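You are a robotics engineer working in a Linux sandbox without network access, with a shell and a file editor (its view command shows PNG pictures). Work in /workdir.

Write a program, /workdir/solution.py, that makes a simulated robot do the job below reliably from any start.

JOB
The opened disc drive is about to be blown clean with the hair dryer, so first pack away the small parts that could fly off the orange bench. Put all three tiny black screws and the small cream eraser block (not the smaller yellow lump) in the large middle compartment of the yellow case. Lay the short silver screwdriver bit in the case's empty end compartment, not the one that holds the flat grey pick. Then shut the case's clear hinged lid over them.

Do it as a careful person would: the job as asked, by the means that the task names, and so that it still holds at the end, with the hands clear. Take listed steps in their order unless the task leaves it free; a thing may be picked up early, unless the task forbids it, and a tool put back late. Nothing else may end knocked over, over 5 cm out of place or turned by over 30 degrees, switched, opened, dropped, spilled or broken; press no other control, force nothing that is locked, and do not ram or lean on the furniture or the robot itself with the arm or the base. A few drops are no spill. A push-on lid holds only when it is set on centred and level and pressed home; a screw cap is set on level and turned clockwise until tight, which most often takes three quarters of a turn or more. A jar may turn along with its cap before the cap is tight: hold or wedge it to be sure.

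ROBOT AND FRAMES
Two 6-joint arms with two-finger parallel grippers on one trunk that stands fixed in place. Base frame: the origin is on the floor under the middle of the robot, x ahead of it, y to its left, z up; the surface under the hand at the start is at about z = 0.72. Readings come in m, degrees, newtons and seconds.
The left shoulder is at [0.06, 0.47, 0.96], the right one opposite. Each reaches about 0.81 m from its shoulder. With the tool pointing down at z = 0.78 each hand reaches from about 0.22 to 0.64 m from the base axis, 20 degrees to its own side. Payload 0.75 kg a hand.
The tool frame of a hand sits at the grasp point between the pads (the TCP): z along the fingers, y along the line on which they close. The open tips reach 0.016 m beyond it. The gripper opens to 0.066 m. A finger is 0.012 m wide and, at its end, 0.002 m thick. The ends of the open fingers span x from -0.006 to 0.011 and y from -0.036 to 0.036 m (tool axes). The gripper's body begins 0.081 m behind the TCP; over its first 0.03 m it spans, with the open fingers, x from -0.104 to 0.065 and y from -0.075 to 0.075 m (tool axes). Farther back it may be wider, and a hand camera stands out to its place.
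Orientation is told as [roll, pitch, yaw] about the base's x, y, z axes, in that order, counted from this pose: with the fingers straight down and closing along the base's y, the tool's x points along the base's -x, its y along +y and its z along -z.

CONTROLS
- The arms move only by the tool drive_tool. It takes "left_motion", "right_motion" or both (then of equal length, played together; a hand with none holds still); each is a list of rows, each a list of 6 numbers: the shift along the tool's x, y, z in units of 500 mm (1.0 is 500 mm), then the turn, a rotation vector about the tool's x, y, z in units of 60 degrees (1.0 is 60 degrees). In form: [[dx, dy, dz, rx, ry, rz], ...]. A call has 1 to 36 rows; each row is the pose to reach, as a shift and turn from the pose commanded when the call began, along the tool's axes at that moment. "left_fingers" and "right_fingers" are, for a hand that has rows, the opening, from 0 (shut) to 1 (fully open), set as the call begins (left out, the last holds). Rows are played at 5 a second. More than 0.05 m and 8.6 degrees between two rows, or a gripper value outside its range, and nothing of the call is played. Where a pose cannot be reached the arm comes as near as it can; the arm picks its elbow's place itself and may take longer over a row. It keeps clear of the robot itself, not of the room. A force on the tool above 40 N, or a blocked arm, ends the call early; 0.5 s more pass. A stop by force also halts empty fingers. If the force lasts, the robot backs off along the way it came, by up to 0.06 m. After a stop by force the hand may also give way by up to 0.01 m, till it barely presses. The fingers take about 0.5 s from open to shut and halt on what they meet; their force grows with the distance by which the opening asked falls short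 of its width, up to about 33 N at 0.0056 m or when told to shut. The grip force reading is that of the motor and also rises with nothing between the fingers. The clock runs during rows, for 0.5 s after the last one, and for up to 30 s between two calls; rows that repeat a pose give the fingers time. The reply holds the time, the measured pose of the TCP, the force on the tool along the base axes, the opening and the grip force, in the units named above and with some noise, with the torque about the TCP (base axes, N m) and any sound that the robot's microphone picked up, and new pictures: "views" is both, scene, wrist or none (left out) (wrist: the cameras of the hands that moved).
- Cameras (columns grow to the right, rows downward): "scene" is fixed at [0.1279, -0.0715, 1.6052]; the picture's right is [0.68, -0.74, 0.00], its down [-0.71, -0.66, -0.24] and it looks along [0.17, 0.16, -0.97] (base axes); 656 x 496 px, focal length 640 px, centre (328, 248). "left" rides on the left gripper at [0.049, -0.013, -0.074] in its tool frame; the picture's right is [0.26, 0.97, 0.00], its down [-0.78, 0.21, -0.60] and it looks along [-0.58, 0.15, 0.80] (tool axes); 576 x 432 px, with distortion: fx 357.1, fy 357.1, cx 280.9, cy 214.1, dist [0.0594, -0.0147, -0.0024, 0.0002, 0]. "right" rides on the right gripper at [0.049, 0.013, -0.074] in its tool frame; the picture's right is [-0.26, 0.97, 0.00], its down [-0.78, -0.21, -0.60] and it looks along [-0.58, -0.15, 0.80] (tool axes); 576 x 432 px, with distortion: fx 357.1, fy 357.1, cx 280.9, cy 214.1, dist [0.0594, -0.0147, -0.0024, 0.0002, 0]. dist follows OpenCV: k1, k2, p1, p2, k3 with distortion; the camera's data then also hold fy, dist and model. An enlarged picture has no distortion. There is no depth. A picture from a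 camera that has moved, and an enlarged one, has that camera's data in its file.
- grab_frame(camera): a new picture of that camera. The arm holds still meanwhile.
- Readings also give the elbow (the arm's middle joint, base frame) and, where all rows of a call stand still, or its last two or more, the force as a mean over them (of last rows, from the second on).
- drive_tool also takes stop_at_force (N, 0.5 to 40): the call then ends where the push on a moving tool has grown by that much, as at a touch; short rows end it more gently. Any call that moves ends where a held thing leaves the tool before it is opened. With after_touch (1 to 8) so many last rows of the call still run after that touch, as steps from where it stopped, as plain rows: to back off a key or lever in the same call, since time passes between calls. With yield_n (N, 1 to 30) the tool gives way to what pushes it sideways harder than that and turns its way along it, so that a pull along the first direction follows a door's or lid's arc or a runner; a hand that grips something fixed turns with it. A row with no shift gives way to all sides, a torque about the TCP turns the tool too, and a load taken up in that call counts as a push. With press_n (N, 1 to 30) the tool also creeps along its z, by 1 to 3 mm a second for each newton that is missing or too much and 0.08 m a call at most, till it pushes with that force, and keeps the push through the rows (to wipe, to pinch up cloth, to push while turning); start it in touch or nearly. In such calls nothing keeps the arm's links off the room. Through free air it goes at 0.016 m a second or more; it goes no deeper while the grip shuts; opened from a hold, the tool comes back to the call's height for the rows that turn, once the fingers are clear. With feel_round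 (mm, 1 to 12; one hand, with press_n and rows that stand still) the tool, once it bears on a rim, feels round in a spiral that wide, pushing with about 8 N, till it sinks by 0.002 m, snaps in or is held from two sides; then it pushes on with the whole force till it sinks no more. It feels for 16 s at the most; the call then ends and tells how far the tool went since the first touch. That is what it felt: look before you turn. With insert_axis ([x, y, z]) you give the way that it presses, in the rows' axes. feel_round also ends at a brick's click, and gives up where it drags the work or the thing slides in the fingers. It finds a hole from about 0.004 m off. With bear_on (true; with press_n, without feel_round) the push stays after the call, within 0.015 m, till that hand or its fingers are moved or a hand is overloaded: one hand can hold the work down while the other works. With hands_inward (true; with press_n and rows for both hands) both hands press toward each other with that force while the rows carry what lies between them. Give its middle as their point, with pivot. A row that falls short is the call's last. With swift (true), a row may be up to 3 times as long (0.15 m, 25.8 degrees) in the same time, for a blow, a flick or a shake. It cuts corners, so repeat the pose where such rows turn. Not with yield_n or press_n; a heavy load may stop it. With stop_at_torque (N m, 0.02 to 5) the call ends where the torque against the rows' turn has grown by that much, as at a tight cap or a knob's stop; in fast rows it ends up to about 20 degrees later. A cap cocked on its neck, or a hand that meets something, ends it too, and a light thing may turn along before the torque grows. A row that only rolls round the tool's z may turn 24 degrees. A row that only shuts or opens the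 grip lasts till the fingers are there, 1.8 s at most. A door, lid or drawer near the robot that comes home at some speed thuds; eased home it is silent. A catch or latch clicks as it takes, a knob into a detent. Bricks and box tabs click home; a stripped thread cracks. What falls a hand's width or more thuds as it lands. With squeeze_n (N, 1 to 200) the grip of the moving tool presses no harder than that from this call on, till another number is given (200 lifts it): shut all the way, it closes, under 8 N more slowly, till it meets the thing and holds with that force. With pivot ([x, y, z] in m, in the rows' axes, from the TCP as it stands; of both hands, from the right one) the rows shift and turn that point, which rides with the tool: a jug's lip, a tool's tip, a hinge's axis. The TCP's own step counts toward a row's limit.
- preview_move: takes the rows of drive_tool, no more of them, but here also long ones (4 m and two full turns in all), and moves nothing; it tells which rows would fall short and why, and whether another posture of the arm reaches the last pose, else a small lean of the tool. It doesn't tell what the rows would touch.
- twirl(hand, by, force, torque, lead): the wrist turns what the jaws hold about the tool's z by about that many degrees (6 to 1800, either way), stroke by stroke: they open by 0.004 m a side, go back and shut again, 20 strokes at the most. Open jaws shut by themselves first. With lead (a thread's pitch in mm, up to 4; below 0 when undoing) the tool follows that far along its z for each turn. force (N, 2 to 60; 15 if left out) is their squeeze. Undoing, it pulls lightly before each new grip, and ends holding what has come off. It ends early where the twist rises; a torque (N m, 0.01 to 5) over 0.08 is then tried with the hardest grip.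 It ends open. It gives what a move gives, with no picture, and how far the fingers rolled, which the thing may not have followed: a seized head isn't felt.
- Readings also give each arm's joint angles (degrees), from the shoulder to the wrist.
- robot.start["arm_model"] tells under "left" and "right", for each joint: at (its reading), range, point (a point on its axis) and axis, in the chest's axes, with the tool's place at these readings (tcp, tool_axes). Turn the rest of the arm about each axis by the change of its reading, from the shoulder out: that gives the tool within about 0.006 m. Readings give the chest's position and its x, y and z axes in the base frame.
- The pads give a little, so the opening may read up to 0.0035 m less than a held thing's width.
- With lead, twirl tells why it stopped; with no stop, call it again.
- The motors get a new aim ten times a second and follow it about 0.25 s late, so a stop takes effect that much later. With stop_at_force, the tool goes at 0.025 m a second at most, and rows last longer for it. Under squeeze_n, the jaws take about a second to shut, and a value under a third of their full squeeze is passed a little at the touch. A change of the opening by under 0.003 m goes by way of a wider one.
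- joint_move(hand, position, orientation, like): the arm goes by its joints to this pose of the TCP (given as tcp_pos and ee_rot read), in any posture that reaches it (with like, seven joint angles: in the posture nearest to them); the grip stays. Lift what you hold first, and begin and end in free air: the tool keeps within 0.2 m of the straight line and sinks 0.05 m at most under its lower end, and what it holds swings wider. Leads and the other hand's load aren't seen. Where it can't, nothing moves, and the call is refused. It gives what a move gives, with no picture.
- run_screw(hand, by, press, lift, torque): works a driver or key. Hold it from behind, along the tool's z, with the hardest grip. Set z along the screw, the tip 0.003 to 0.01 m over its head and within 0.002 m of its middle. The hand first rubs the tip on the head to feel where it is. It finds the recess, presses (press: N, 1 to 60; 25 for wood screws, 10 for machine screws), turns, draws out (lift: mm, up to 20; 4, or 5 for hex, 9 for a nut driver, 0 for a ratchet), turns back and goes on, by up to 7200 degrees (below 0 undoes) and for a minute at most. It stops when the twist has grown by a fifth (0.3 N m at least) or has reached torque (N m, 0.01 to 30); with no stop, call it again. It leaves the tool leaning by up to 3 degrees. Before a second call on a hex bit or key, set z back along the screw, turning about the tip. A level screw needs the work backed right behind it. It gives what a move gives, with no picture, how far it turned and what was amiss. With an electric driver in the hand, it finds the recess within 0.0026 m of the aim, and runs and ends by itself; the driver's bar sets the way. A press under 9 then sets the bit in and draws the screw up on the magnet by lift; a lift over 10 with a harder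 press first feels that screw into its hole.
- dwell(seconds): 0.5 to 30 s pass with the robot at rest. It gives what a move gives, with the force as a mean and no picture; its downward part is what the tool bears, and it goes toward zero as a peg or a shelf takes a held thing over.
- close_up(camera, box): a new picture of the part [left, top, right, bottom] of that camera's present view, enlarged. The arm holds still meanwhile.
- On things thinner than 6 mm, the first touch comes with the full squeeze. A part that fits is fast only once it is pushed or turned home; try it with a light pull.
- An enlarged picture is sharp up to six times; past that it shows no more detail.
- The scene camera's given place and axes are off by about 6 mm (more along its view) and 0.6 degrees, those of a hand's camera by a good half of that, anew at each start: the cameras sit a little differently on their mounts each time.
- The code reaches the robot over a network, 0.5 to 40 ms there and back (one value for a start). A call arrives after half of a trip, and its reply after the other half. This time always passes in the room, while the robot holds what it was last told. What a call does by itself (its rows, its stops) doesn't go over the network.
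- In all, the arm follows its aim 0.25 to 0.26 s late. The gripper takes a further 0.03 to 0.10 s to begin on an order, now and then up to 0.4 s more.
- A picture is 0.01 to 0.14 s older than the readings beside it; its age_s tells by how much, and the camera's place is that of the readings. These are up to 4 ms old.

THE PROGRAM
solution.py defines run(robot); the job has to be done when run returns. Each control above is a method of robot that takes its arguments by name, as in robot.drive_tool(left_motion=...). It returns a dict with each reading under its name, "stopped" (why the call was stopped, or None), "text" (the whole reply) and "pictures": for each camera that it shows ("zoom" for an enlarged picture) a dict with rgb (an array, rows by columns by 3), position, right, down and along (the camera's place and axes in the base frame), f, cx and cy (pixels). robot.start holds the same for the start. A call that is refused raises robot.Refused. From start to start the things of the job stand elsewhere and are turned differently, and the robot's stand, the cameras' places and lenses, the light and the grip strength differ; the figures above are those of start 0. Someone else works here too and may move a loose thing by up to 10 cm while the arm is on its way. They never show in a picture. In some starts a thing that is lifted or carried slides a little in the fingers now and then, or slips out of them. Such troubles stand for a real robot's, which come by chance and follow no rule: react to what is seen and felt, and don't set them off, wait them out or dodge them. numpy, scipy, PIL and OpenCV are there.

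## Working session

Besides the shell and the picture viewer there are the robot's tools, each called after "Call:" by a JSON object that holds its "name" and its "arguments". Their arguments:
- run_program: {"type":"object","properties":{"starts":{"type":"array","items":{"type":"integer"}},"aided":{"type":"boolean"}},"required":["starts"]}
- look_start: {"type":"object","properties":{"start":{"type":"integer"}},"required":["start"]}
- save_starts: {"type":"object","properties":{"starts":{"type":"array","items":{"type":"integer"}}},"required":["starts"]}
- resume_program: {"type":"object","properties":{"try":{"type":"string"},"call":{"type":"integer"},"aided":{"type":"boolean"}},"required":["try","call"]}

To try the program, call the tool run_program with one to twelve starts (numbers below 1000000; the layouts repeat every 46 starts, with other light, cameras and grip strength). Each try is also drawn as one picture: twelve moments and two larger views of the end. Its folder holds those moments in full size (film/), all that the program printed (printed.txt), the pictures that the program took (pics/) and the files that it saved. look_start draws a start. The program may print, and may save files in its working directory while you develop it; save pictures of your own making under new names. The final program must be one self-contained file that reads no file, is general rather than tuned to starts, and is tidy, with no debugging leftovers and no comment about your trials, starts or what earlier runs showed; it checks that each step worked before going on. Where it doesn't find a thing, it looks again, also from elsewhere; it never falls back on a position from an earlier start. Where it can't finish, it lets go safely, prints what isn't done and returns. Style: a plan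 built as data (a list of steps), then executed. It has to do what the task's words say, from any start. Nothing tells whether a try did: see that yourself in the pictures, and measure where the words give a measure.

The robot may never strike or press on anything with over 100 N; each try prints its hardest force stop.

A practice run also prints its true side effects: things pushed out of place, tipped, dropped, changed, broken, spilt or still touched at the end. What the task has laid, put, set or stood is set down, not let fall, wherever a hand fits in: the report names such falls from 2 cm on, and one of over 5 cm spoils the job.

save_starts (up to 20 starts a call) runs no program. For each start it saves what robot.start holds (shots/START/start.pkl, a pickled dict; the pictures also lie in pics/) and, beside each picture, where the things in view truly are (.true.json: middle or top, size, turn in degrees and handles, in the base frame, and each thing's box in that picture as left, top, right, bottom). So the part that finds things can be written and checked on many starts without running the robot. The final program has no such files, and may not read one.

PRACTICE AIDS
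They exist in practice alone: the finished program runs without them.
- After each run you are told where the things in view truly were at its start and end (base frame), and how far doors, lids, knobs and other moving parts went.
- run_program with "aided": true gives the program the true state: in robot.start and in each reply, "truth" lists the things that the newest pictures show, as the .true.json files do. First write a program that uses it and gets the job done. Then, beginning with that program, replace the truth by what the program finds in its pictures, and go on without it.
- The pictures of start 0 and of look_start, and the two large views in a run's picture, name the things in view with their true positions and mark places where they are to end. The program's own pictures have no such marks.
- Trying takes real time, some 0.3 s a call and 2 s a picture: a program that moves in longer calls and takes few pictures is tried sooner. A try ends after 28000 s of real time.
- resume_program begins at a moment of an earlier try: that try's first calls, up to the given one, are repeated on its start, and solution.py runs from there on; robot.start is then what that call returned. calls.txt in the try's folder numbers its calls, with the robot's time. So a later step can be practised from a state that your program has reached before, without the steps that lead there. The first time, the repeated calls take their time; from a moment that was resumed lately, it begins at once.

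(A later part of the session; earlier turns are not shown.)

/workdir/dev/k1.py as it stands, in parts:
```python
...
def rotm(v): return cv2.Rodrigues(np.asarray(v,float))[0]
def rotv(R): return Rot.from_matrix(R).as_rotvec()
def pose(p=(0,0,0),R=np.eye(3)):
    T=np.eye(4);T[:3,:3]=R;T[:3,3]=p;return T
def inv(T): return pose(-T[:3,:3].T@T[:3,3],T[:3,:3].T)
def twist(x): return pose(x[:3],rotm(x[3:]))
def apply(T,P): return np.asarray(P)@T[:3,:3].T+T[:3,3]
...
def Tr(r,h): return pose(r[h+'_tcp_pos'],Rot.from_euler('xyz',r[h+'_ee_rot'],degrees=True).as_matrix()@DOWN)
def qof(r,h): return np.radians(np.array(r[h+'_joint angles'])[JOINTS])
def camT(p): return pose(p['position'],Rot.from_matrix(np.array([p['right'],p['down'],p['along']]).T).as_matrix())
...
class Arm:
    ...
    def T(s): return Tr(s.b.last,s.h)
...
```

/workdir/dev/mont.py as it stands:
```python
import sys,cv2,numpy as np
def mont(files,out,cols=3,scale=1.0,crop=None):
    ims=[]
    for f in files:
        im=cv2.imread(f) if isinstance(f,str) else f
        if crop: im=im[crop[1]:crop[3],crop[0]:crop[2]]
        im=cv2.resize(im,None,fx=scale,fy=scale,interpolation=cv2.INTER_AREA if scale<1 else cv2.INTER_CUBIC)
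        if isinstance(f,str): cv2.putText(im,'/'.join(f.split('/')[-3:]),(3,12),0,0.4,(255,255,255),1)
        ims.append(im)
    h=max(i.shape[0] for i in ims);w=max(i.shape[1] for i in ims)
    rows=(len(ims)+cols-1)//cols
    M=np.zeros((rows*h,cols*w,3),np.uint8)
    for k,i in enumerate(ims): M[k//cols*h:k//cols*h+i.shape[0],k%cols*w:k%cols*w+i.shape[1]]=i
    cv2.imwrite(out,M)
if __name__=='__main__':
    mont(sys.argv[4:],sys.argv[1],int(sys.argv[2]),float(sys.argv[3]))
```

Call:
{"name": "run_program", "arguments": {"starts": [0,2], "aided": true}}

```text
start 0: the program ran to its end; ended at 135 s after 119 calls; force stops 0; side effects: none; picture: runs/006_start0/film.png
truly, at the start (base frame, m): screw case middle well top [0.375, -0.072, 0.723], turned -90.0 degrees; eraser middle [0.305, 0.094, 0.723], turned 152.0 degrees; driver bit middle [0.236, 0.058, 0.723], turned 25.0 degrees; screw case near well top [0.333, -0.072, 0.723], turned -90.0 degrees; clear case lid middle [0.38, -0.126, 0.774], turned to 110.0 degrees (shut 0.0, open 180.0); red meter plug middle [0.551, 0.316, 0.758], turned -102.0 degrees; test lead middle [0.507, 0.325, 0.73]; prying pick middle [0.424, -0.055, 0.724], turned -90.0 degrees; screw case middle [0.38, -0.07, 0.729], turned -90.0 degrees; zero knob middle [0.604, 0.308, 0.755], turned to -0.0 degrees (shut -90.0, open 90.0); hair dryer cord middle [0.493, -0.253, 0.726]; range dial middle [0.587, 0.352, 0.756], turned to -0.0 degrees (shut 0.0, open 330.0); test lead middle [0.607, 0.364, 0.748]; multimeter middle [0.623, 0.343, 0.737], turned -102.0 degrees; laser sled middle [0.685, 0.085, 0.76], slid to 0.0 (shut 0.0, open 0.016); near memory clip middle [0.617, -0.038, 0.748], turned to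 0.0 degrees (shut 0.0, open 4.0)
truly, at the end (base frame, m): screw case middle well top [0.375, -0.072, 0.723], turned -90.0 degrees; eraser middle [0.305, 0.094, 0.723], turned 152.0 degrees; driver bit middle [0.236, 0.058, 0.723], turned 25.0 degrees; screw case near well top [0.333, -0.072, 0.723], turned -90.0 degrees; clear case lid middle [0.38, -0.126, 0.774], turned to 110.0 degrees (shut 0.0, open 180.0); phone plug middle [0.52, 0.517, 0.726], turned 98.0 degrees; white network cable middle [0.548, 0.482, 0.736]; white usb lead middle [0.551, 0.479, 0.734]; charger cable middle [0.551, 0.529, 0.726]; network plug middle [0.503, 0.356, 0.724], turned -137.0 degrees; test lead middle [0.507, 0.325, 0.73]; rosin lump middle [0.592, -0.443, 0.744], turned -90.0 degrees; red meter plug middle [0.551, 0.316, 0.758], turned -102.0 degrees; bottom cover middle [0.611, -0.556, 0.744], turned -89.0 degrees; solder coil middle [0.621, -0.467, 0.746], turned -90.0 degrees; range dial middle [0.587, 0.352, 0.756], turned to -0.0 degrees (shut 0.0, open 330.0)
truly, parts that move: clear case lid turns from 0 (shut) to 180 (open) degrees: 110 at the start, 110 to 110 on the way, 110 at the end; zero knob turns from -90 (shut) to 90 (open) degrees: -0 at the start, -0 to -0 on the way, -0 at the end; range dial turns from 0 (shut) to 330 (open) degrees: -0 at the start, -0 to -0 on the way, -0 at the end; laser sled slides from 0 (shut) to 16 (open) mm: 0 at the start, 0 to 0 on the way, 0 at the end; near memory clip turns from 0 (shut) to 4 (open) degrees: 0 at the start, 0 to 0 on the way, 0 at the end; silver laptop lid turns from 0 (shut) to 130 (open) degrees: -0 at the start, -0 to -0 on the way, -0 at the end; black laptop lid turns from 0 (shut) to 125 (open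) degrees: -0 at the start, -0 to -0 on the way, -0 at the end; far memory clip turns from 0 (shut) to 4 (open) degrees: 0 at the start, 0 to 0 on the way, 0 at the end
.24  0.1  -0.38 -0.11]
83 right dq [ 0.  -6.7  7.9  0.8 -4.3  9.5] lag [ 0.01 -2.    0.81  0.47 -0.49  0.17]
84 right dq [ 0.   6.6  0.8  0.5 -0.5  0.2] lag [-0.04  0.31  0.44  0.2  -0.04  0.07]
86 right dq [-0.  -8.3  0.4  0.2 -0.   0.1] lag [ 0.02 -1.71  0.2   0.17  0.16  0.18]
87 right dq [ 3.4  4.  -3.5 -3.8  1.5  2.7] lag [ 0.32  0.65 -0.28 -0.13  0.09  0.33]
88 right dq [ 0.3  9.2 -0.3 -0.1  0.1  0.3] lag [ 0.14  0.48  0.13  0.29 -0.02  0.04]
90 right dq [ 0.1 -8.1  0.1  0.3 -0.   0. ] lag [ 0.18 -2.34  0.8   0.08 -0.54  0.09]
91 right dq [ -9.6 -20.5  30.1  17.  -24.9  17.4] lag [-0.55 -1.47  0.56  0.69 -0.52 -0.2 ]
92 right dq [-0.6  7.1  0.6  0.7 -0.5 -0.2] lag [-0.25  0.74  0.32  0.25 -0.07 -0.24]
94 right dq [-0.3 -7.9  0.3  0.2 -0.1 -0.2] lag [-0.11 -1.6   0.27  0.07 -0.3   0.15]
95 right dq [-0.3  3.  -8.8  3.6 11.1  7.8] lag [-0.2   0.75 -0.56  0.58  0.38  0.26]
96 right dq [-0.2  9.3 -0.6  0.6  0.4  0.3] lag [-0.04  0.72 -0.25  0.26 -0.01  0.  ]
98 right dq [-0.  -7.9 -0.2  0.3 -0.   0. ] lag [ 0.02 -1.22 -0.37  0.21 -0.04  0.16]
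99 right dq [ -1.8  18.2 -34.7  17.5  31.7  49.8] lag [-0.23  0.5   0.04  0.5   0.    0.34]
100 right dq [-0.2  9.1  0.   0.5  0.   0.3] lag [-0.19  0.7   0.27  0.22 -0.15 -0.06]
102 right dq [-0.2 -7.9  0.3  0.2 -0.1 -0.1] lag [-0.17 -2.29  0.64  0.22 -0.4  -0.21]
103 right dq [  8.8 -32.9  57.8   1.9 -64.1  31.7] lag [ 0.17 -1.29  0.38  0.39 -0.35  0.1 ]
104 right dq [ 0.2  7.3  0.4  0.4 -0.3  0.1] lag [ 0.07  0.5  -0.07  0.55  0.17 -0.21]
106 right dq [ 0.1 -8.1 -0.1  0.5  0.2 -0.2] lag [ 0.08 -1.17 -0.06  0.34  0.05 -0.3 ]
107 right dq [  4.2  30.1 -59.4  -9.6  51.9  33.1] lag [ 0.2   0.52 -0.26  0.14  0.16  0.52]
108 right dq [ 0.2  9.1 -0.3  0.1  0.2  0.5] lag [ 0.08  0.26  0.55  0.45 -0.48  0.22]
110 right dq [ 0.1 -8.3  0.5  0.5 -0.5  0.2] lag [ 0.12 -2.66  0.94  0.45 -0.57  0.22]
111 right dq [-12.6 -10.9  16.9  17.9 -23.7  30.3] lag [-0.29 -2.2   1.18  0.59 -0.94 -0.07]
112 right dq [-0.3  6.4  1.2  0.6 -0.9 -0.1] lag [-0.2   0.59  0.24  0.23 -0.05 -0.11]
114 right dq [-0.2 -8.   0.2  0.2 -0.  -0.1] lag [-0.13 -1.95  0.3   0.14 -0.11  0.05]
115 right dq [  6.   -7.3  14.4 -25.2 -22.6  63.4] lag [ 0.17 -1.81  0.43 -0.11 -0.33  0.53]
116 right dq [ 0.2  6.8  0.4 -0.1 -0.3  0.5] lag [ 0.09  0.68  0.26  0.18 -0.33 -0.23]
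118 right dq [  0.1 -13.6   0.3   0.2  -0.3  -0.2] lag [ 0.03 -1.66  0.17  0.36 -0.29 -0.15]
119 right dq [ -59.4  -34.4   43.8    3.3   22.1 -171.1] lag [-0.05 -1.15  0.28 -0.72  0.49  0.23]

start 2: the program ran to its end; ended at 135 s after 119 calls; force stops 0; side effects: none; picture: runs/006_start2/film.png
truly, at the start (base frame, m): screw case middle well top [0.457, 0.002, 0.723], turned -45.0 degrees; laptop screw middle [0.577, -0.089, 0.723], turned -178.0 degrees; eraser middle [0.351, 0.151, 0.723], turned 111.0 degrees; driver bit middle [0.374, 0.019, 0.723], turned 41.0 degrees; screw case near well top [0.428, -0.027, 0.723], turned -45.0 degrees; clear case lid middle [0.499, -0.033, 0.774], turned to 110.0 degrees (shut 0.0, open 180.0); screw case middle [0.46, 0.007, 0.729], turned -45.0 degrees; laser sled middle [0.565, 0.333, 0.76], slid to 0.0 (shut 0.0, open 0.016); near memory clip middle [0.604, 0.198, 0.748], turned to 0.0 degrees (shut 0.0, open 4.0); drive spindle middle [0.602, 0.324, 0.76], turned to -0.0 degrees (shut 0.0, open 360.0); prying pick middle [0.48, 0.048, 0.724], turned -45.0 degrees; disc tray middle [0.593, 0.339, 0.756], slid to 0.0 (shut 0.0, open 0.095); disc drive middle [0.603, 0.323, 0.758], turned -56.0 degrees; memory module middle [0.623, 0.227, 0.746], turned -40.0 degrees; zero knob middle [0.351, 0.433, 0.755], turned to -0.0 degrees (shut -90.0, open 90.0); opened laptop middle [0.612, 0.231, 0.74], turned -40.0 degrees
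truly, at the end (base frame, m): screw case middle well top [0.457, 0.002, 0.723], turned -45.0 degrees; laptop screw middle [0.577, -0.089, 0.723], turned -178.0 degrees; eraser middle [0.351, 0.151, 0.723], turned 111.0 degrees; driver bit middle [0.374, 0.019, 0.723], turned 41.0 degrees; screw case near well top [0.428, -0.027, 0.723], turned -45.0 degrees; clear case lid middle [0.499, -0.033, 0.774], turned to 110.0 degrees (shut 0.0, open 180.0); range dial middle [0.307, 0.452, 0.756], turned to -0.0 degrees (shut 0.0, open 330.0); test lead middle [0.313, 0.475, 0.748]; zero knob middle [0.351, 0.433, 0.755], turned to -0.0 degrees (shut -90.0, open 90.0); multimeter middle [0.34, 0.471, 0.737], turned -57.0 degrees; test probe middle [0.313, 0.557, 0.733], turned 39.0 degrees; test probe middle [0.378, 0.589, 0.741], turned -14.0 degrees; phone plug middle [0.292, 0.548, 0.726], turned -153.0 degrees; phone plug middle [0.282, 0.529, 0.723], turned -40.0 degrees; battery door middle [0.315, 0.561, 0.721], turned 36.0 degrees; network plug middle [0.278, 0.566, 0.726], turned -3.0 degrees
truly, parts that move: clear case lid turns from 0 (shut) to 180 (open) degrees: 110 at the start, 110 to 110 on the way, 110 at the end; laser sled slides from 0 (shut) to 16 (open) mm: 0 at the start, 0 to 0 on the way, 0 at the end; near memory clip turns from 0 (shut) to 4 (open) degrees: 0 at the start, 0 to 0 on the way, 0 at the end; drive spindle turns from 0 (shut) to 360 (open) degrees: -0 at the start, -0 to -0 on the way, -0 at the end; disc tray slides from 0 (shut) to 95 (open) mm: 0 at the start, 0 to 0 on the way, 0 at the end; zero knob turns from -90 (shut) to 90 (open) degrees: -0 at the start, -0 to -0 on the way, -0 at the end; range dial turns from 0 (shut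) to 330 (open) degrees: -0 at the start, -0 to -0 on the way, -0 at the end; black laptop lid turns from 0 (shut) to 125 (open) degrees: -0 at the start, -0 to -0 on the way, -0 at the end
.75 -0.2 ]
83 right dq [ 15.4 -20.9  36.2 -31.  -29.6   9. ] lag [ 0.26 -1.8   0.82 -0.44 -0.43  0.25]
84 right dq [ 0.3  6.8  0.8 -0.4 -0.4  0.2] lag [ 0.08  0.65  0.29  0.14 -0.07 -0.04]
86 right dq [ 0.1 -7.9  0.3  0.1 -0.1 -0. ] lag [ 0.04 -1.51  0.24  0.19 -0.19 -0.04]
87 right dq [ -7.3  13.3 -34.2  22.1  30.4  13.8] lag [-0.29  0.73 -0.54  0.55  0.31  0.25]
88 right dq [-0.3  9.3 -0.5  0.5  0.3  0.3] lag [-0.16  0.27  0.44  0.1  -0.36 -0.06]
90 right dq [-0.2 -8.3  0.4  0.1 -0.4 -0.1] lag [-0.1  -2.17  0.36  0.13 -0.21 -0.04]
91 right dq [-3.4 -0.7  4.4 11.6 -9.8 18.5] lag [-0.22 -1.02  0.61  0.4  -0.65  0.25]
92 right dq [-0.2  7.6  0.6  0.4 -0.7  0.2] lag [-0.13  0.78 -0.23  0.17  0.23 -0.07]
94 right dq [-0.1 -7.8 -0.2  0.2  0.2 -0.1] lag [-0.1  -1.76  0.13 -0.01 -0.13 -0.1 ]
95 right dq [  0.8 -12.5  15.3  -0.1  -8.1   1.5] lag [ 0.11 -1.77  0.71  0.11 -0.46  0.29]
96 right dq [ 0.1  6.8  0.7  0.1 -0.5  0.3] lag [ 0.04  0.5   0.01  0.25 -0.01 -0.08]
98 right dq [ 0.  -8.1  0.   0.2 -0.  -0.1] lag [ 0.05 -1.83 -0.02  0.19  0.   -0.07]
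99 right dq [  6.1 -10.5  20.5  -3.3 -27.   22. ] lag [ 0.21 -1.56  0.48 -0.11 -0.72  0.39]
100 right dq [ 0.2  7.   0.5 -0.1 -0.7  0.4] lag [ 0.09  0.84 -0.01  0.15 -0.03  0.08]
102 right dq [ 0.1 -7.8 -0.   0.2 -0.   0.1] lag [ 0.06 -1.34 -0.05  0.29 -0.08 -0.19]
103 right dq [ 12.8   4.1  -3.1 -29.4  -3.1  38.6] lag [ 0.22  0.9  -0.74 -0.27 -0.17  0.61]
104 right dq [ 0.2  9.5 -0.7 -0.3 -0.2  0.6] lag [ 0.03  1.01 -0.41  0.45  0.17 -0.35]
106 right dq [ 0.  -7.6 -0.4  0.5  0.2 -0.3] lag [ 0.05 -1.59 -0.36  0.59 -0.27 -0.27]
107 right dq [ -2.   -8.6  13.3   2.9 -16.9   3.5] lag [-0.31 -1.45  0.36  0.94 -0.6  -0.65]
108 right dq [-0.3  7.1  0.4  0.9 -0.6 -0.7] lag [-0.09  0.67  0.05  0.69 -0.17 -0.43]
110 right dq [-0.1 -7.9  0.   0.7 -0.2 -0.4] lag [-0.1  -1.74  0.07  0.77 -0.41 -0.51]
111 right dq [-14.9  12.5 -37.5  32.8  25.4  27.7] lag [-0.23  0.8  -0.54  0.63 -0.09  0.19]
112 right dq [-0.2  9.4 -0.5  0.6 -0.1  0.2] lag [-0.14  0.45  0.2   0.41 -0.45 -0.14]
114 right dq [-0.1 -8.1  0.2  0.4 -0.4 -0.1] lag [-0.12 -1.97  0.18  0.46 -0.21 -0.22]
115 right dq [ -1.4   9.9 -21.3  -2.8  11.9  19.8] lag [-0.21  1.07 -1.32 -0.01  0.48  0.5 ]
116 right dq [-0.2  9.7 -1.3 -0.   0.5  0.5] lag [-0.18  0.42  0.65  0.2  -0.6   0.  ]
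118 right dq [ -0.2 -13.9   0.6   0.2  -0.6   0. ] lag [-0.13 -2.65  1.01  0.28 -0.66 -0.08]
119 right dq [ -53.8  -59.5   93.5  -14.1   -2.9 -135.5] lag [ 0.21 -0.93  0.31 -1.34 -0.03  0.73]
```

```bash
cd /workdir; python3 dev/mont.py view/a.png 6 0.52 runs/006_start2/pics/*zoom.png
```

```text
(no output)
```

View /workdir/view/a.png

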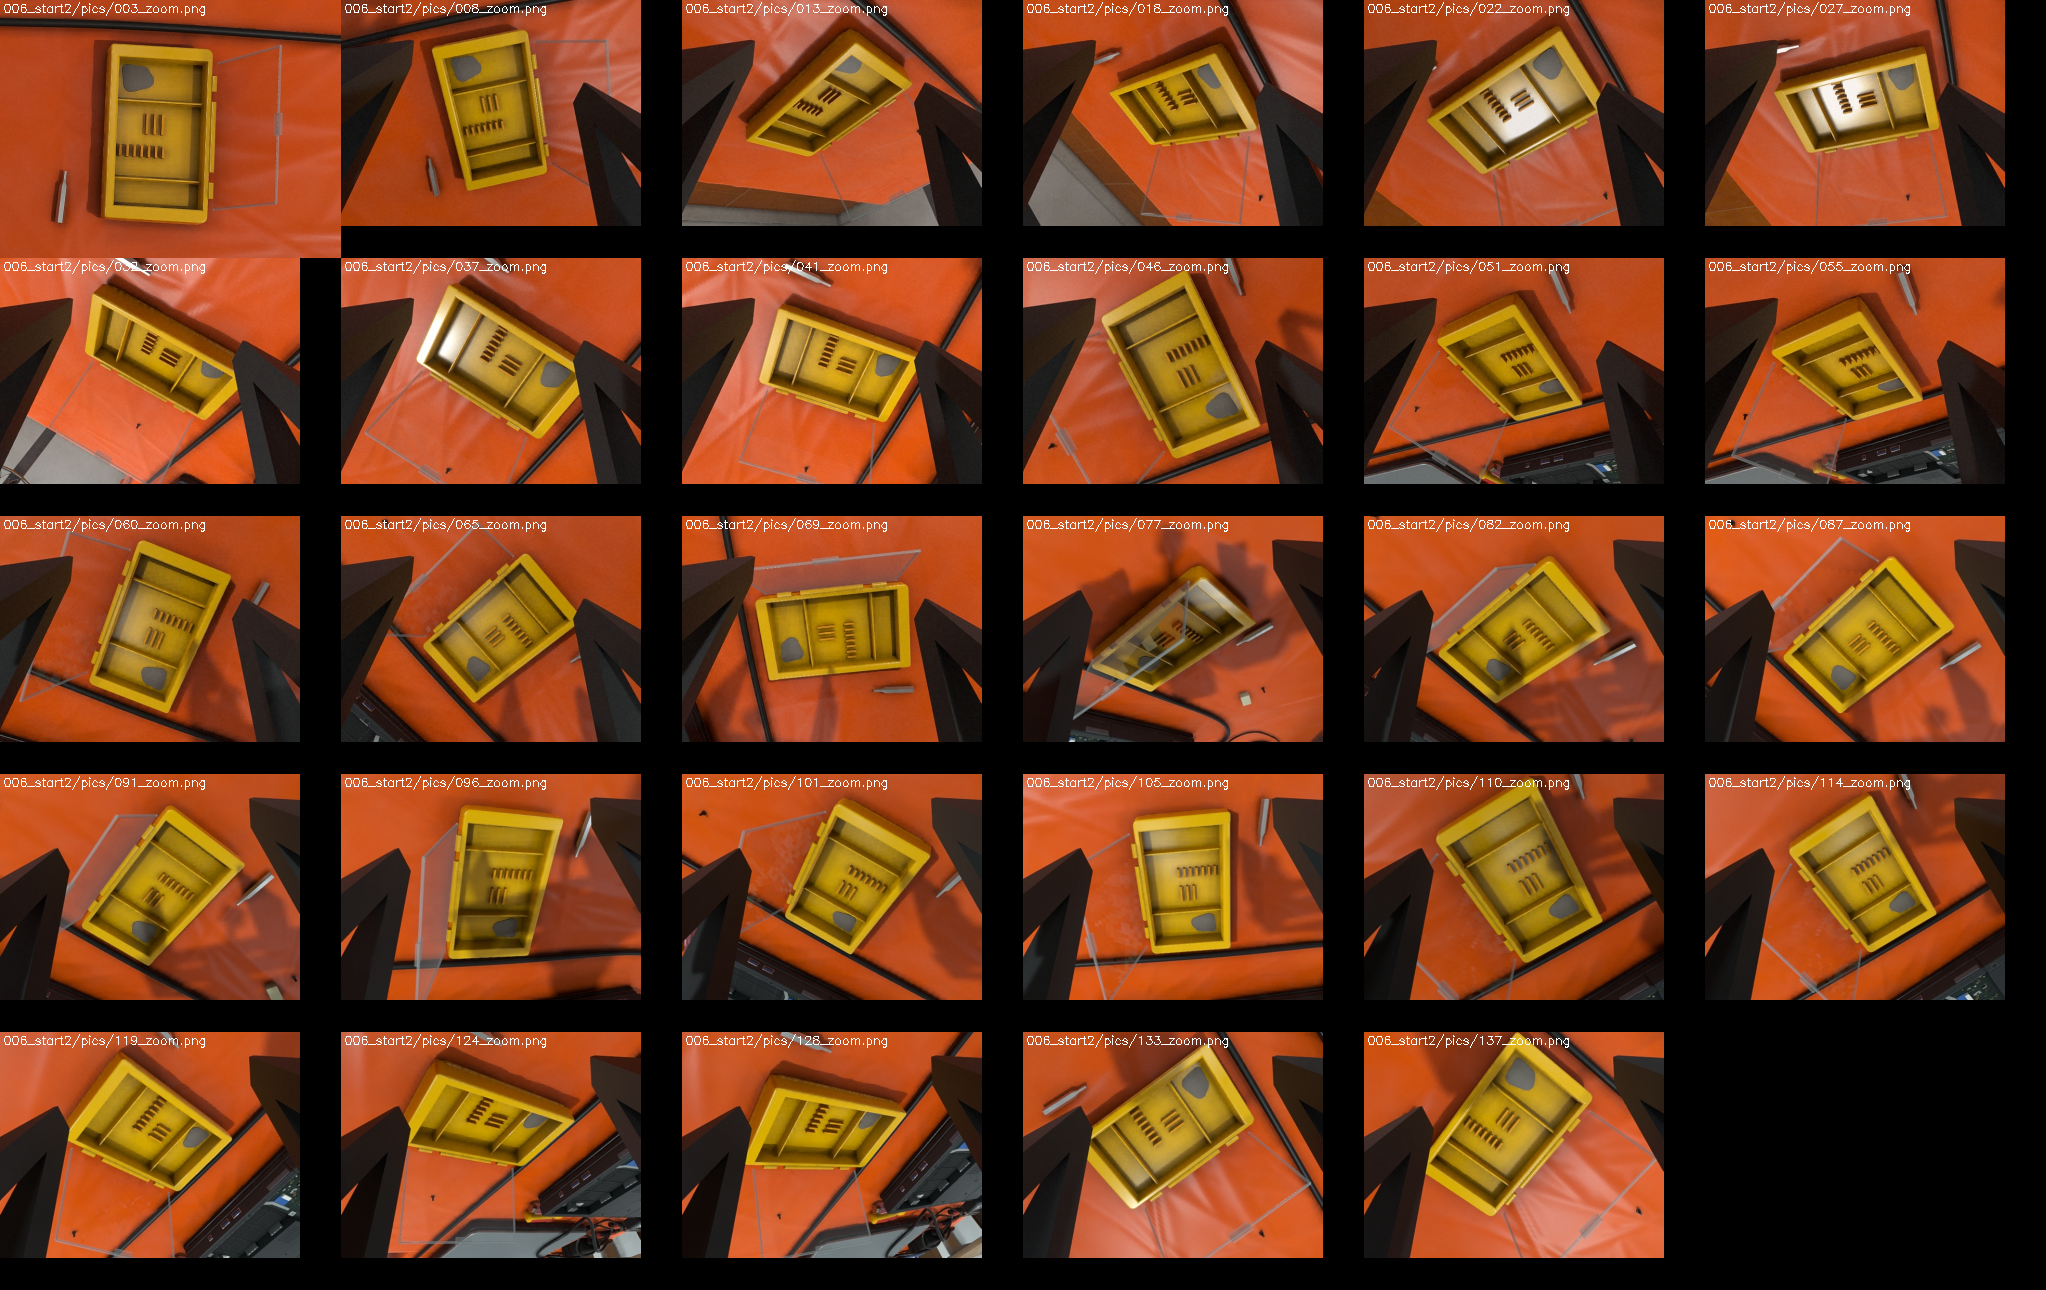

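```bash
cd /workdir; cat > dev/fit1.py <<'E'
import sys; sys.path.insert(0,'/workdir/dev')
from k1 import *
from mont import mont
from scipy.optimize import least_squares
from scipy import ndimage as ndi
np.set_printoptions(precision=2,suppress=True,linewidth=200)
def outline(p,thr=0.5):
    im=cv2.GaussianBlur(p['rgb'].astype('f4'),(0,0),1.0);R,G,B=im[...,0],im[...,1],im[...,2]
    hue=(G-B)/np.maximum(R-B,8);col=(R-B>25)&(R>55)
    yel=(hue>thr)&col&((R-B)>0.35*R)
    yel=cv2.morphologyEx(yel.astype('u1'),cv2.MORPH_OPEN,np.ones((3,3),'u1'))
    cs,_=cv2.findContours(yel,cv2.RETR_EXTERNAL,cv2.CHAIN_APPROX_NONE)
    c=max(cs,key=cv2.contourArea)[:,0].astype(float)
    c=ndi.gaussian_filter1d(c,2,axis=0,mode='wrap')
    t=np.roll(c,-2,0)-np.roll(c,2,0);n=np.c_[-t[:,1],t[:,0]];n/=np.linalg.norm(n,axis=1)[:,None]+1e-9
    ora=(col&(hue<0.45))
    ok=np.ones(len(c),bool)
    for k in (3,6):
        o=c+k*n;ok&=ndi.map_coordinates(ora.astype('u1'),o.T[::-1],order=0)>0
    c=(c+0.5*n)[ok][::3]
    return (c-[p['cx'],p['cy']])/p['f']
def shape(s):
    L,W,H,r,bv,bb,kv,kz,kr,du=s
    P=[]
    for z,ins in ((0,bb),(bb*0.3,bb*0.3),(bb,0),(H-bv,0),(H-bv*0.3,bv*0.3),(H,bv)):
        for su in (1,-1):
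            for sv in (1,-1):
                for a in np.radians([0,30,60,90]):
                    P.append([su*(L-r+(r-ins)*np.cos(a)),sv*(W-r+(r-ins)*np.sin(a)),z])
    out=[np.array(P)/1000]
    for u0,u1 in ((-48.5,-36),(-28,26.5),(34,46.5)):
        out.append(np.array([[u+du,kv+kr*np.cos(a),kz+kr*np.sin(a)] for u in (u0,u1) for a in np.arange(8)*np.pi/4])/1000)
    return out
S0=np.array([67,39,18,3,1,1,-41,17,2,0.5])
def resid(Tcc,pts,parts):
    D=[]
    for M in parts:
        X=apply(Tcc,M);x=X[:,:2]/X[:,2:]
        h=x[cv2.convexHull(x.astype('f4'),returnPoints=False)[:,0]]
        e=np.roll(h,-1,0)-h;n=np.c_[e[:,1],-e[:,0]];n/=np.linalg.norm(n,axis=1)[:,None]+1e-12
        D.append((pts@n.T-(h*n).sum(1)).max(1))
    return np.min(D,0)*np.linalg.norm(Tcc[:3,3])*1000
def fit(T0,pts,parts,scales=(10,2,0.4)):
    x=np.zeros(6)
    for sc in scales:
        r=least_squares(lambda x:np.r_[resid(T0@twist(x),pts,parts),x[3:]*sc*sc*5],x,loss='soft_l1' if sc>1 else 'cauchy',f_scale=sc,x_scale=[1e-3]*3+[1e-2]*3,diff_step=None,max_nfev=25);x=r.x
    return T0@twist(x),np.median(np.abs(r.fun))
def load(run,case):
    L=pickle.load(open(f'runs/{run}/log.pkl','rb'));out=[]
    W=pose([*case[:2],0.72],rotm([0,0,np.radians(case[2])]))
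    for n,kw,r in L:
        if 'left_tcp_pos' in r:last=r
        if n=='close_up' and kw['camera']!='scene':
            h=kw['camera'];p=r['pictures']['zoom']
            out.append(dict(run=run,h=h,p=p,T=Tr(last,h),q=qof(last,h),C=camT(p),W=W,pts=outline(p),start=L[0][2],F=np.r_[last[h+'_force'],last[h+'_ft_torque']]))
    return out
def draw(d,parts):
    p=d['p'];im=p['rgb'][...,::-1].copy()
    for M in parts:
        X=apply(d['Tcc'],M);x=X[:,:2]/X[:,2:]*p['f']+[p['cx'],p['cy']]
        cv2.polylines(im,[cv2.convexHull((x*16).astype('i4'))],True,(255,255,0),1,cv2.LINE_AA,4)
    for x in d['pts']*p['f']+[p['cx'],p['cy']]: im[int(round(x[1])),int(round(x[0]))]=(255,0,0)
    return im
if __name__=='__main__':
    D=load('006_start0',(0.38,-0.07,0))+load('006_start2',(0.4596,0.0071,45))
    parts=shape(S0)
    for d in D:
        d['Tcc'],e=fit(inv(d['C'])@d['W'],d['pts'],parts)
        Ct=d['W']@inv(d['Tcc']);E=inv(d['T'])@Ct@inv(d['C'])@d['T']
        print(d['run'],d['h'],np.round(np.degrees(d['q'])),'e %.2f'%e,'tool',E[:3,3]*1000,np.degrees(rotv(E[:3,:3])),'world',d['T'][:3,:3]@E[:3,3]*1000,d['T'][:3,:3]@np.degrees(rotv(E[:3,:3])))
    pickle.dump(D,open('/tmp/D.pkl','wb'))
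    mont([draw(d,parts) for d in D[2::10]],'view/a.png',3)
E
time python3 dev/fit1.py
```

```text
006_start0 left [  64.   64.   22.  -26.   88. -108.] e 0.06 tool [ -5.37   1.63 -11.13] [0.1  4.11 1.21] world [-9.4  -3.26  7.51] [ 1.21 -3.94 -1.17]
006_start0 left [ 62.  62.  24. -20.  89. -98.] e 0.16 tool [ -8.25  -2.   -10.85] [-1.22  5.05  0.82] world [-11.57  -1.96   7.22] [ 0.96 -5.06 -1.07]
006_start0 left [ 58.  42.  64. -16.  64. -81.] e 0.08 tool [-7.46  2.   -5.81] [-1.79  2.98  3.5 ] world [-6.55 -5.74  4.19] [ 1.28 -3.58 -3.14]
006_start0 left [ 62.  58.  29. -15.  99. -56.] e 0.05 tool [-6.84  0.01 -7.83] [-2.98  2.92  0.99] world [-4.15 -7.69  5.62] [ 1.58 -3.66 -1.59]
006_start0 left [ 41.  54.  49.  24.  87. -55.] e 0.07 tool [-2.44 -2.2   5.43] [-2.6   3.7   2.08] world [-4.16 -3.21 -3.56] [ 2.58 -3.3  -2.7 ]
006_start0 left [ 54.  31.  97.   0.  31. -53.] e 0.05 tool [-12.53  -5.51  -1.49] [-1.24  0.92  5.74] world [-9.37 -9.75  2.6 ] [ 1.67 -3.08 -4.8 ]
006_start0 left [ 58.  54.  42.  -3.  89. -37.] e 0.08 tool [-6.19 -0.91 -3.5 ] [-3.74  1.91  2.06] world [-1.41 -6.42  2.86] [ 1.56 -3.66 -2.48]
006_start0 left [ 57.  42.  64.   3.  75. -22.] e 0.07 tool [-4.97 -1.59 -1.38] [-3.86  0.61  3.24] world [-0.43 -5.16  1.53] [ 1.25 -3.72 -3.21]
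006_start0 left [55. 51. 50. 19. 81. 19.] e 0.08 tool [ 5.82 18.24  7.87] [ 3.42 -5.52  5.09] world [  2.07  16.84 -11.86] [-6.94 -3.51 -2.77]
006_start0 left [62. 52. 42.  5. 91. 22.] e 0.06 tool [ 9.56 13.6   7.33] [ 2.47 -7.51  2.68] world [ 0.45 16.8  -6.89] [-6.98 -4.14 -1.99]
006_start0 left [61. 34. 80. 11. 56. 23.] e 0.14 tool [12.05 19.15  8.02] [ 5.85 -6.56  5.21] world [ -0.49  20.03 -13.22] [-8.72 -3.52 -4.  ]
006_start0 left [ 75.  54.  47. -12.  74.  77.] e 0.07 tool [-0.95 -8.01 -8.88] [-0.38 -4.48  2.95] world [-1.2  -7.68  9.13] [ 0.96 -4.59 -2.64]
006_start0 left [ 59.  60.  30.  14.  74. 108.] e 0.11 tool [ 0.27 -2.38  1.05] [ 0.2  -4.13  2.42] world [ 1.63 -2.   -0.45] [ 2.96 -3.48 -1.43]
006_start0 left [ 63.  53.  40.   1.  62. 139.] e 0.15 tool [ 3.89 -1.29 -1.16] [ 1.78 -3.09  3.31] world [ 0.01 -3.35  2.63] [ 3.06 -3.4  -1.67]
006_start0 right [  36.   39.   71.    8.   68. -130.] e 0.19 tool [-8.05 -2.8  -1.64] [ 2.43  3.75 -7.75] world [-6.78  4.78  2.54] [ 1.47 -5.29  7.06]
006_start0 right [  34.   46.   63.   11.   80. -110.] e 0.10 tool [-5.84 -0.63  4.29] [ 3.92  1.91 -7.69] world [-4.96  4.47 -2.88] [ 3.51 -4.54  6.73]
006_start0 right [ 55.  40.  66. -23.  77. -99.] e 0.10 tool [ -9.95 -10.83  -1.07] [ 2.41  1.66 -8.25] world [-5.19 13.18 -4.09] [-0.89 -0.17  8.7 ]
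006_start0 right [ 51.  38.  74. -16.  69. -98.] e 0.10 tool [-9.32 -7.86  1.15] [ 3.48  1.11 -8.14] world [-4.7  10.63 -3.84] [ 0.95 -1.15  8.8 ]
006_start0 right [ 55.  40.  64. -21.  86. -81.] e 0.13 tool [-10.26  -6.82   1.57] [ 3.25  0.2  -7.98] world [-2.5  10.52 -6.12] [0.56 0.63 8.57]
006_start0 right [ 55.  36.  71. -21.  82. -71.] e 0.16 tool [-11.62  -4.72   0.85] [ 3.57 -0.08 -7.88] world [-3.36 10.89 -5.31] [ 0.6  -0.    8.64]
006_start0 right [ 58.  42.  67. -25.  84. -69.] e 0.14 tool [-11.46  -6.64  -0.59] [ 3.21 -0.25 -8.07] world [-2.27 12.05 -5.05] [0.09 1.11 8.62]
006_start0 right [ 49.  23.  96.  -8.  59. -51.] e 0.06 tool [-6.93  1.35  4.76] [ 4.02 -2.99 -7.82] world [-2.45  6.11 -5.4 ] [ 3.02 -2.72  8.36]
006_start0 right [ 48.  28.  88.  -4.  71. -44.] e 0.19 tool [-1.38  0.98  7.82] [ 3.78 -4.92 -7.83] world [-1.21  0.32 -7.9 ] [ 5.31 -2.44  8.11]
006_start0 right [ 47.  47.  53.  13. 102.   6.] e 0.16 tool [-4.4  -3.36  7.6 ] [-1.1  -3.97 -9.24] world [ 1.79 -0.75 -9.2 ] [ 7.08 -1.17  7.13]
006_start0 right [ 56.  17. 110.  14.  38.  38.] e 0.10 tool [4.04 6.54 1.78] [-0.88 -1.61 -8.66] world [-4.83  6.24  0.01] [ 0.9  -4.03  7.82]
006_start0 right [60. 48. 51.  4. 91. 71.] e 0.15 tool [ 7.7  12.37 14.39] [ 1.9  -4.06 -8.24] world [ -7.31  12.11 -14.81] [-1.36 -2.68  8.89]
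006_start0 right [ 47.  40.  67.  22.  68. 101.] e 0.11 tool [4.51 3.   7.71] [-0.88 -1.27 -7.77] world [-0.66  7.64 -5.47] [ 0.59 -3.87  6.88]
006_start0 right [ 53.  34.  81.  -3.  45. 165.] e 0.09 tool [  5.84 -10.36   3.19] [-1.36  1.34 -9.13] world [-7.04  9.77 -2.61] [-1.31 -3.93  8.36]
006_start2 left [  51.   54.   41.  -20.   78. -106.] e 0.05 tool [ 7.7  -6.86 -2.88] [ 0.02 -1.64  0.2 ] world [3.37 8.68 5.29] [-0.49  1.56 -0.21]
006_start2 left [ 40.  31.  96.  10.  32. -75.] e 0.06 tool [ 9.1  -4.27 -8.24] [ 0.05 -0.02 -0.78] world [-2.82 11.92  4.35] [-0.17  0.29  0.7 ]
006_start2 left [ 31.  61.  34.  21.  99. -62.] e 0.05 tool [  6.4   -4.48 -10.3 ] [ 0.6  -0.84  0.67] world [-0.05  8.63  9.62] [-1.02  0.54 -0.42]
006_start2 left [ 46.  51.  48.  -4.  86. -48.] e 0.08 tool [ 7.78 -5.41 -4.71] [ 0.54 -1.04  0.2 ] world [-4.71  7.66  5.58] [-0.99  0.64 -0.13]
006_start2 left [ 45.  41.  66.   3.  75. -34.] e 0.07 tool [ 7.54 -5.29 -5.24] [ 0.61 -0.78 -0.21] world [-6.51  6.35  5.43] [-0.89  0.43  0.25]
006_start2 left [ 42.  29. 100.  34.  37. -24.] e 0.06 tool [ 5.28 -2.18 -6.41] [ 0.38 -0.76 -0.61] world [-5.42  4.53  4.89] [-0.78 -0.02  0.69]
006_start2 left [43. 50. 51. 18. 84.  8.] e 0.06 tool [ 6.77 -1.91 -7.06] [ 1.65 -0.24  0.62] world [-4.62  3.3   8.19] [-1.65  0.6  -0.28]
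006_start2 left [51. 47. 51.  4. 87. 11.] e 0.07 tool [ 7.53 -1.59 -5.13] [1.48 0.   0.55] world [-6.16  3.42  5.98] [-1.19  0.96 -0.39]
006_start2 left [43. 64. 26. 24. 94. 46.] e 0.11 tool [  3.83  -0.66 -10.36] [1.69 1.66 0.93] world [-0.09  1.97 10.88] [-2.02  1.4  -0.66]
006_start2 left [ 64.  43.  66. -12.  63.  68.] e 0.11 tool [ 4.81 -0.74 -5.31] [ 0.24  1.35 -0.11] world [-5.89 -0.52  4.12] [-0.24  1.35  0.  ]
006_start2 left [ 67.  56.  47. -18.  78.  72.] e 0.08 tool [ 5.84 -1.53 -4.94] [-0.2   1.44  0.38] world [-6.93 -2.12  2.89] [ 0.24  1.48 -0.15]
006_start2 left [48. 55. 40. 17. 73. 96.] e 0.08 tool [ 1.96 -4.44 -8.55] [-0.17  1.64 -0.02] world [ 2.81 -1.09  9.36] [-1.17  1.12 -0.31]
006_start2 left [ 52.  47.  52.   6.  57. 126.] e 0.08 tool [ 1.14 -6.46 -6.2 ] [-1.02  0.96 -0.48] world [4.7  0.13 7.71] [-0.73  1.28 -0.15]
006_start2 left [ 50.  65.  17.  -0.  77. 164.] e 0.11 tool [ 5.51 -6.51 -3.58] [-1.31 -0.81  0.2 ] world [ 7.08 -1.    5.87] [ 0.28  1.43 -0.55]
006_start2 right [ 34.  45.  64.  17.  72. -75.] e 0.05 tool [ 54.82 -45.11  32.13] [-14.85 -12.63  -6.13] world [ 50.43 -33.21 -49.26] [ 9.93 15.67  8.57]
006_start2 right [ 47.  44.  60.  -7.  75. -55.] e 0.09 tool [ 1.41 -3.61 -1.12] [ 0.25  4.01 -2.79] world [ 3.72 -0.42  1.51] [-4.09 -1.06  2.47]
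006_start2 right [ 52.  60.  26. -14. 101. -54.] e 0.08 tool [ 1.74 -4.11  1.58] [ 0.    3.29 -1.51] world [ 4.54 -1.02 -0.88] [-3.34 -0.43  1.31]
006_start2 right [ 47.  53.  42.  -4.  91. -47.] e 0.09 tool [ 0.9  -3.16 -0.65] [ 1.16  4.18 -1.82] world [ 3.23 -0.6   0.66] [-4.05 -1.22  2.05]
006_start2 right [ 41.  55.  40.  14.  94. -27.] e 0.08 tool [ 2.16 -4.48  2.  ] [ 2.13  2.99 -1.41] world [ 2.58 -3.5  -3.13] [-3.03 -0.98  2.31]
006_start2 right [ 56.  37.  75. -17.  65. -18.] e 0.06 tool [-0.52 -6.7   2.55] [ 2.08  2.26 -3.14] world [ 7.11 -0.75 -0.71] [-3.3  -1.39  2.54]
006_start2 right [49. 52. 41.  5. 96. -4.] e 0.04 tool [-1.42  4.36  5.01] [ 7.02  2.46 -0.76] world [-3.45  3.46 -4.72] [-5.96 -4.04  2.04]
006_start2 right [46. 53. 45. 16. 86. 15.] e 0.07 tool [ 2.08  8.07 15.1 ] [12.08 -1.18 -0.94] world [ -9.24   8.05 -12.13] [-9.54 -7.17  2.39]
006_start2 right [46. 43. 60. 16. 78. 16.] e 0.06 tool [-0.23 -3.74  7.82] [ 5.2   0.29 -2.24] world [ 0.17 -1.73 -8.5 ] [-4.25 -2.54  2.76]
006_start2 right [53. 34. 81. 13. 51. 38.] e 0.05 tool [-0.69 -7.15  3.32] [ 2.4   0.01 -3.73] world [ 1.69 -5.64 -5.28] [-2.45 -1.43  3.41]
006_start2 right [ 65.  39.  78. -17.  48.  77.] e 0.09 tool [-5.21 -3.39  4.08] [ 2.4  -1.65 -3.79] world [ 6.18 -3.04 -2.79] [-3.49 -2.06  2.53]
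006_start2 right [ 63.  32.  91. -15.  32.  81.] e 0.12 tool [-2.88 -3.43  5.54] [ 2.44 -1.25 -4.32] world [ 4.26 -1.9  -5.38] [-3.75 -2.15  2.75]
006_start2 right [ 49.  47.  54.  17.  58. 109.] e 0.14 tool [-0.02 -8.25 10.76] [ 0.27 -5.5  -4.29] world [ -6.86   2.04 -11.52] [-5.39 -3.55  2.65]
006_start2 right [ 48.  59.  31.  14.  70. 129.] e 0.05 tool [-7.06 -3.29  7.58] [-0.32 -3.78 -2.79] world [ -2.03  -3.66 -10.03] [-3.87 -1.72  2.06]
real	0m5.595s
user	0m5.195s
sys	0m0.442s
```

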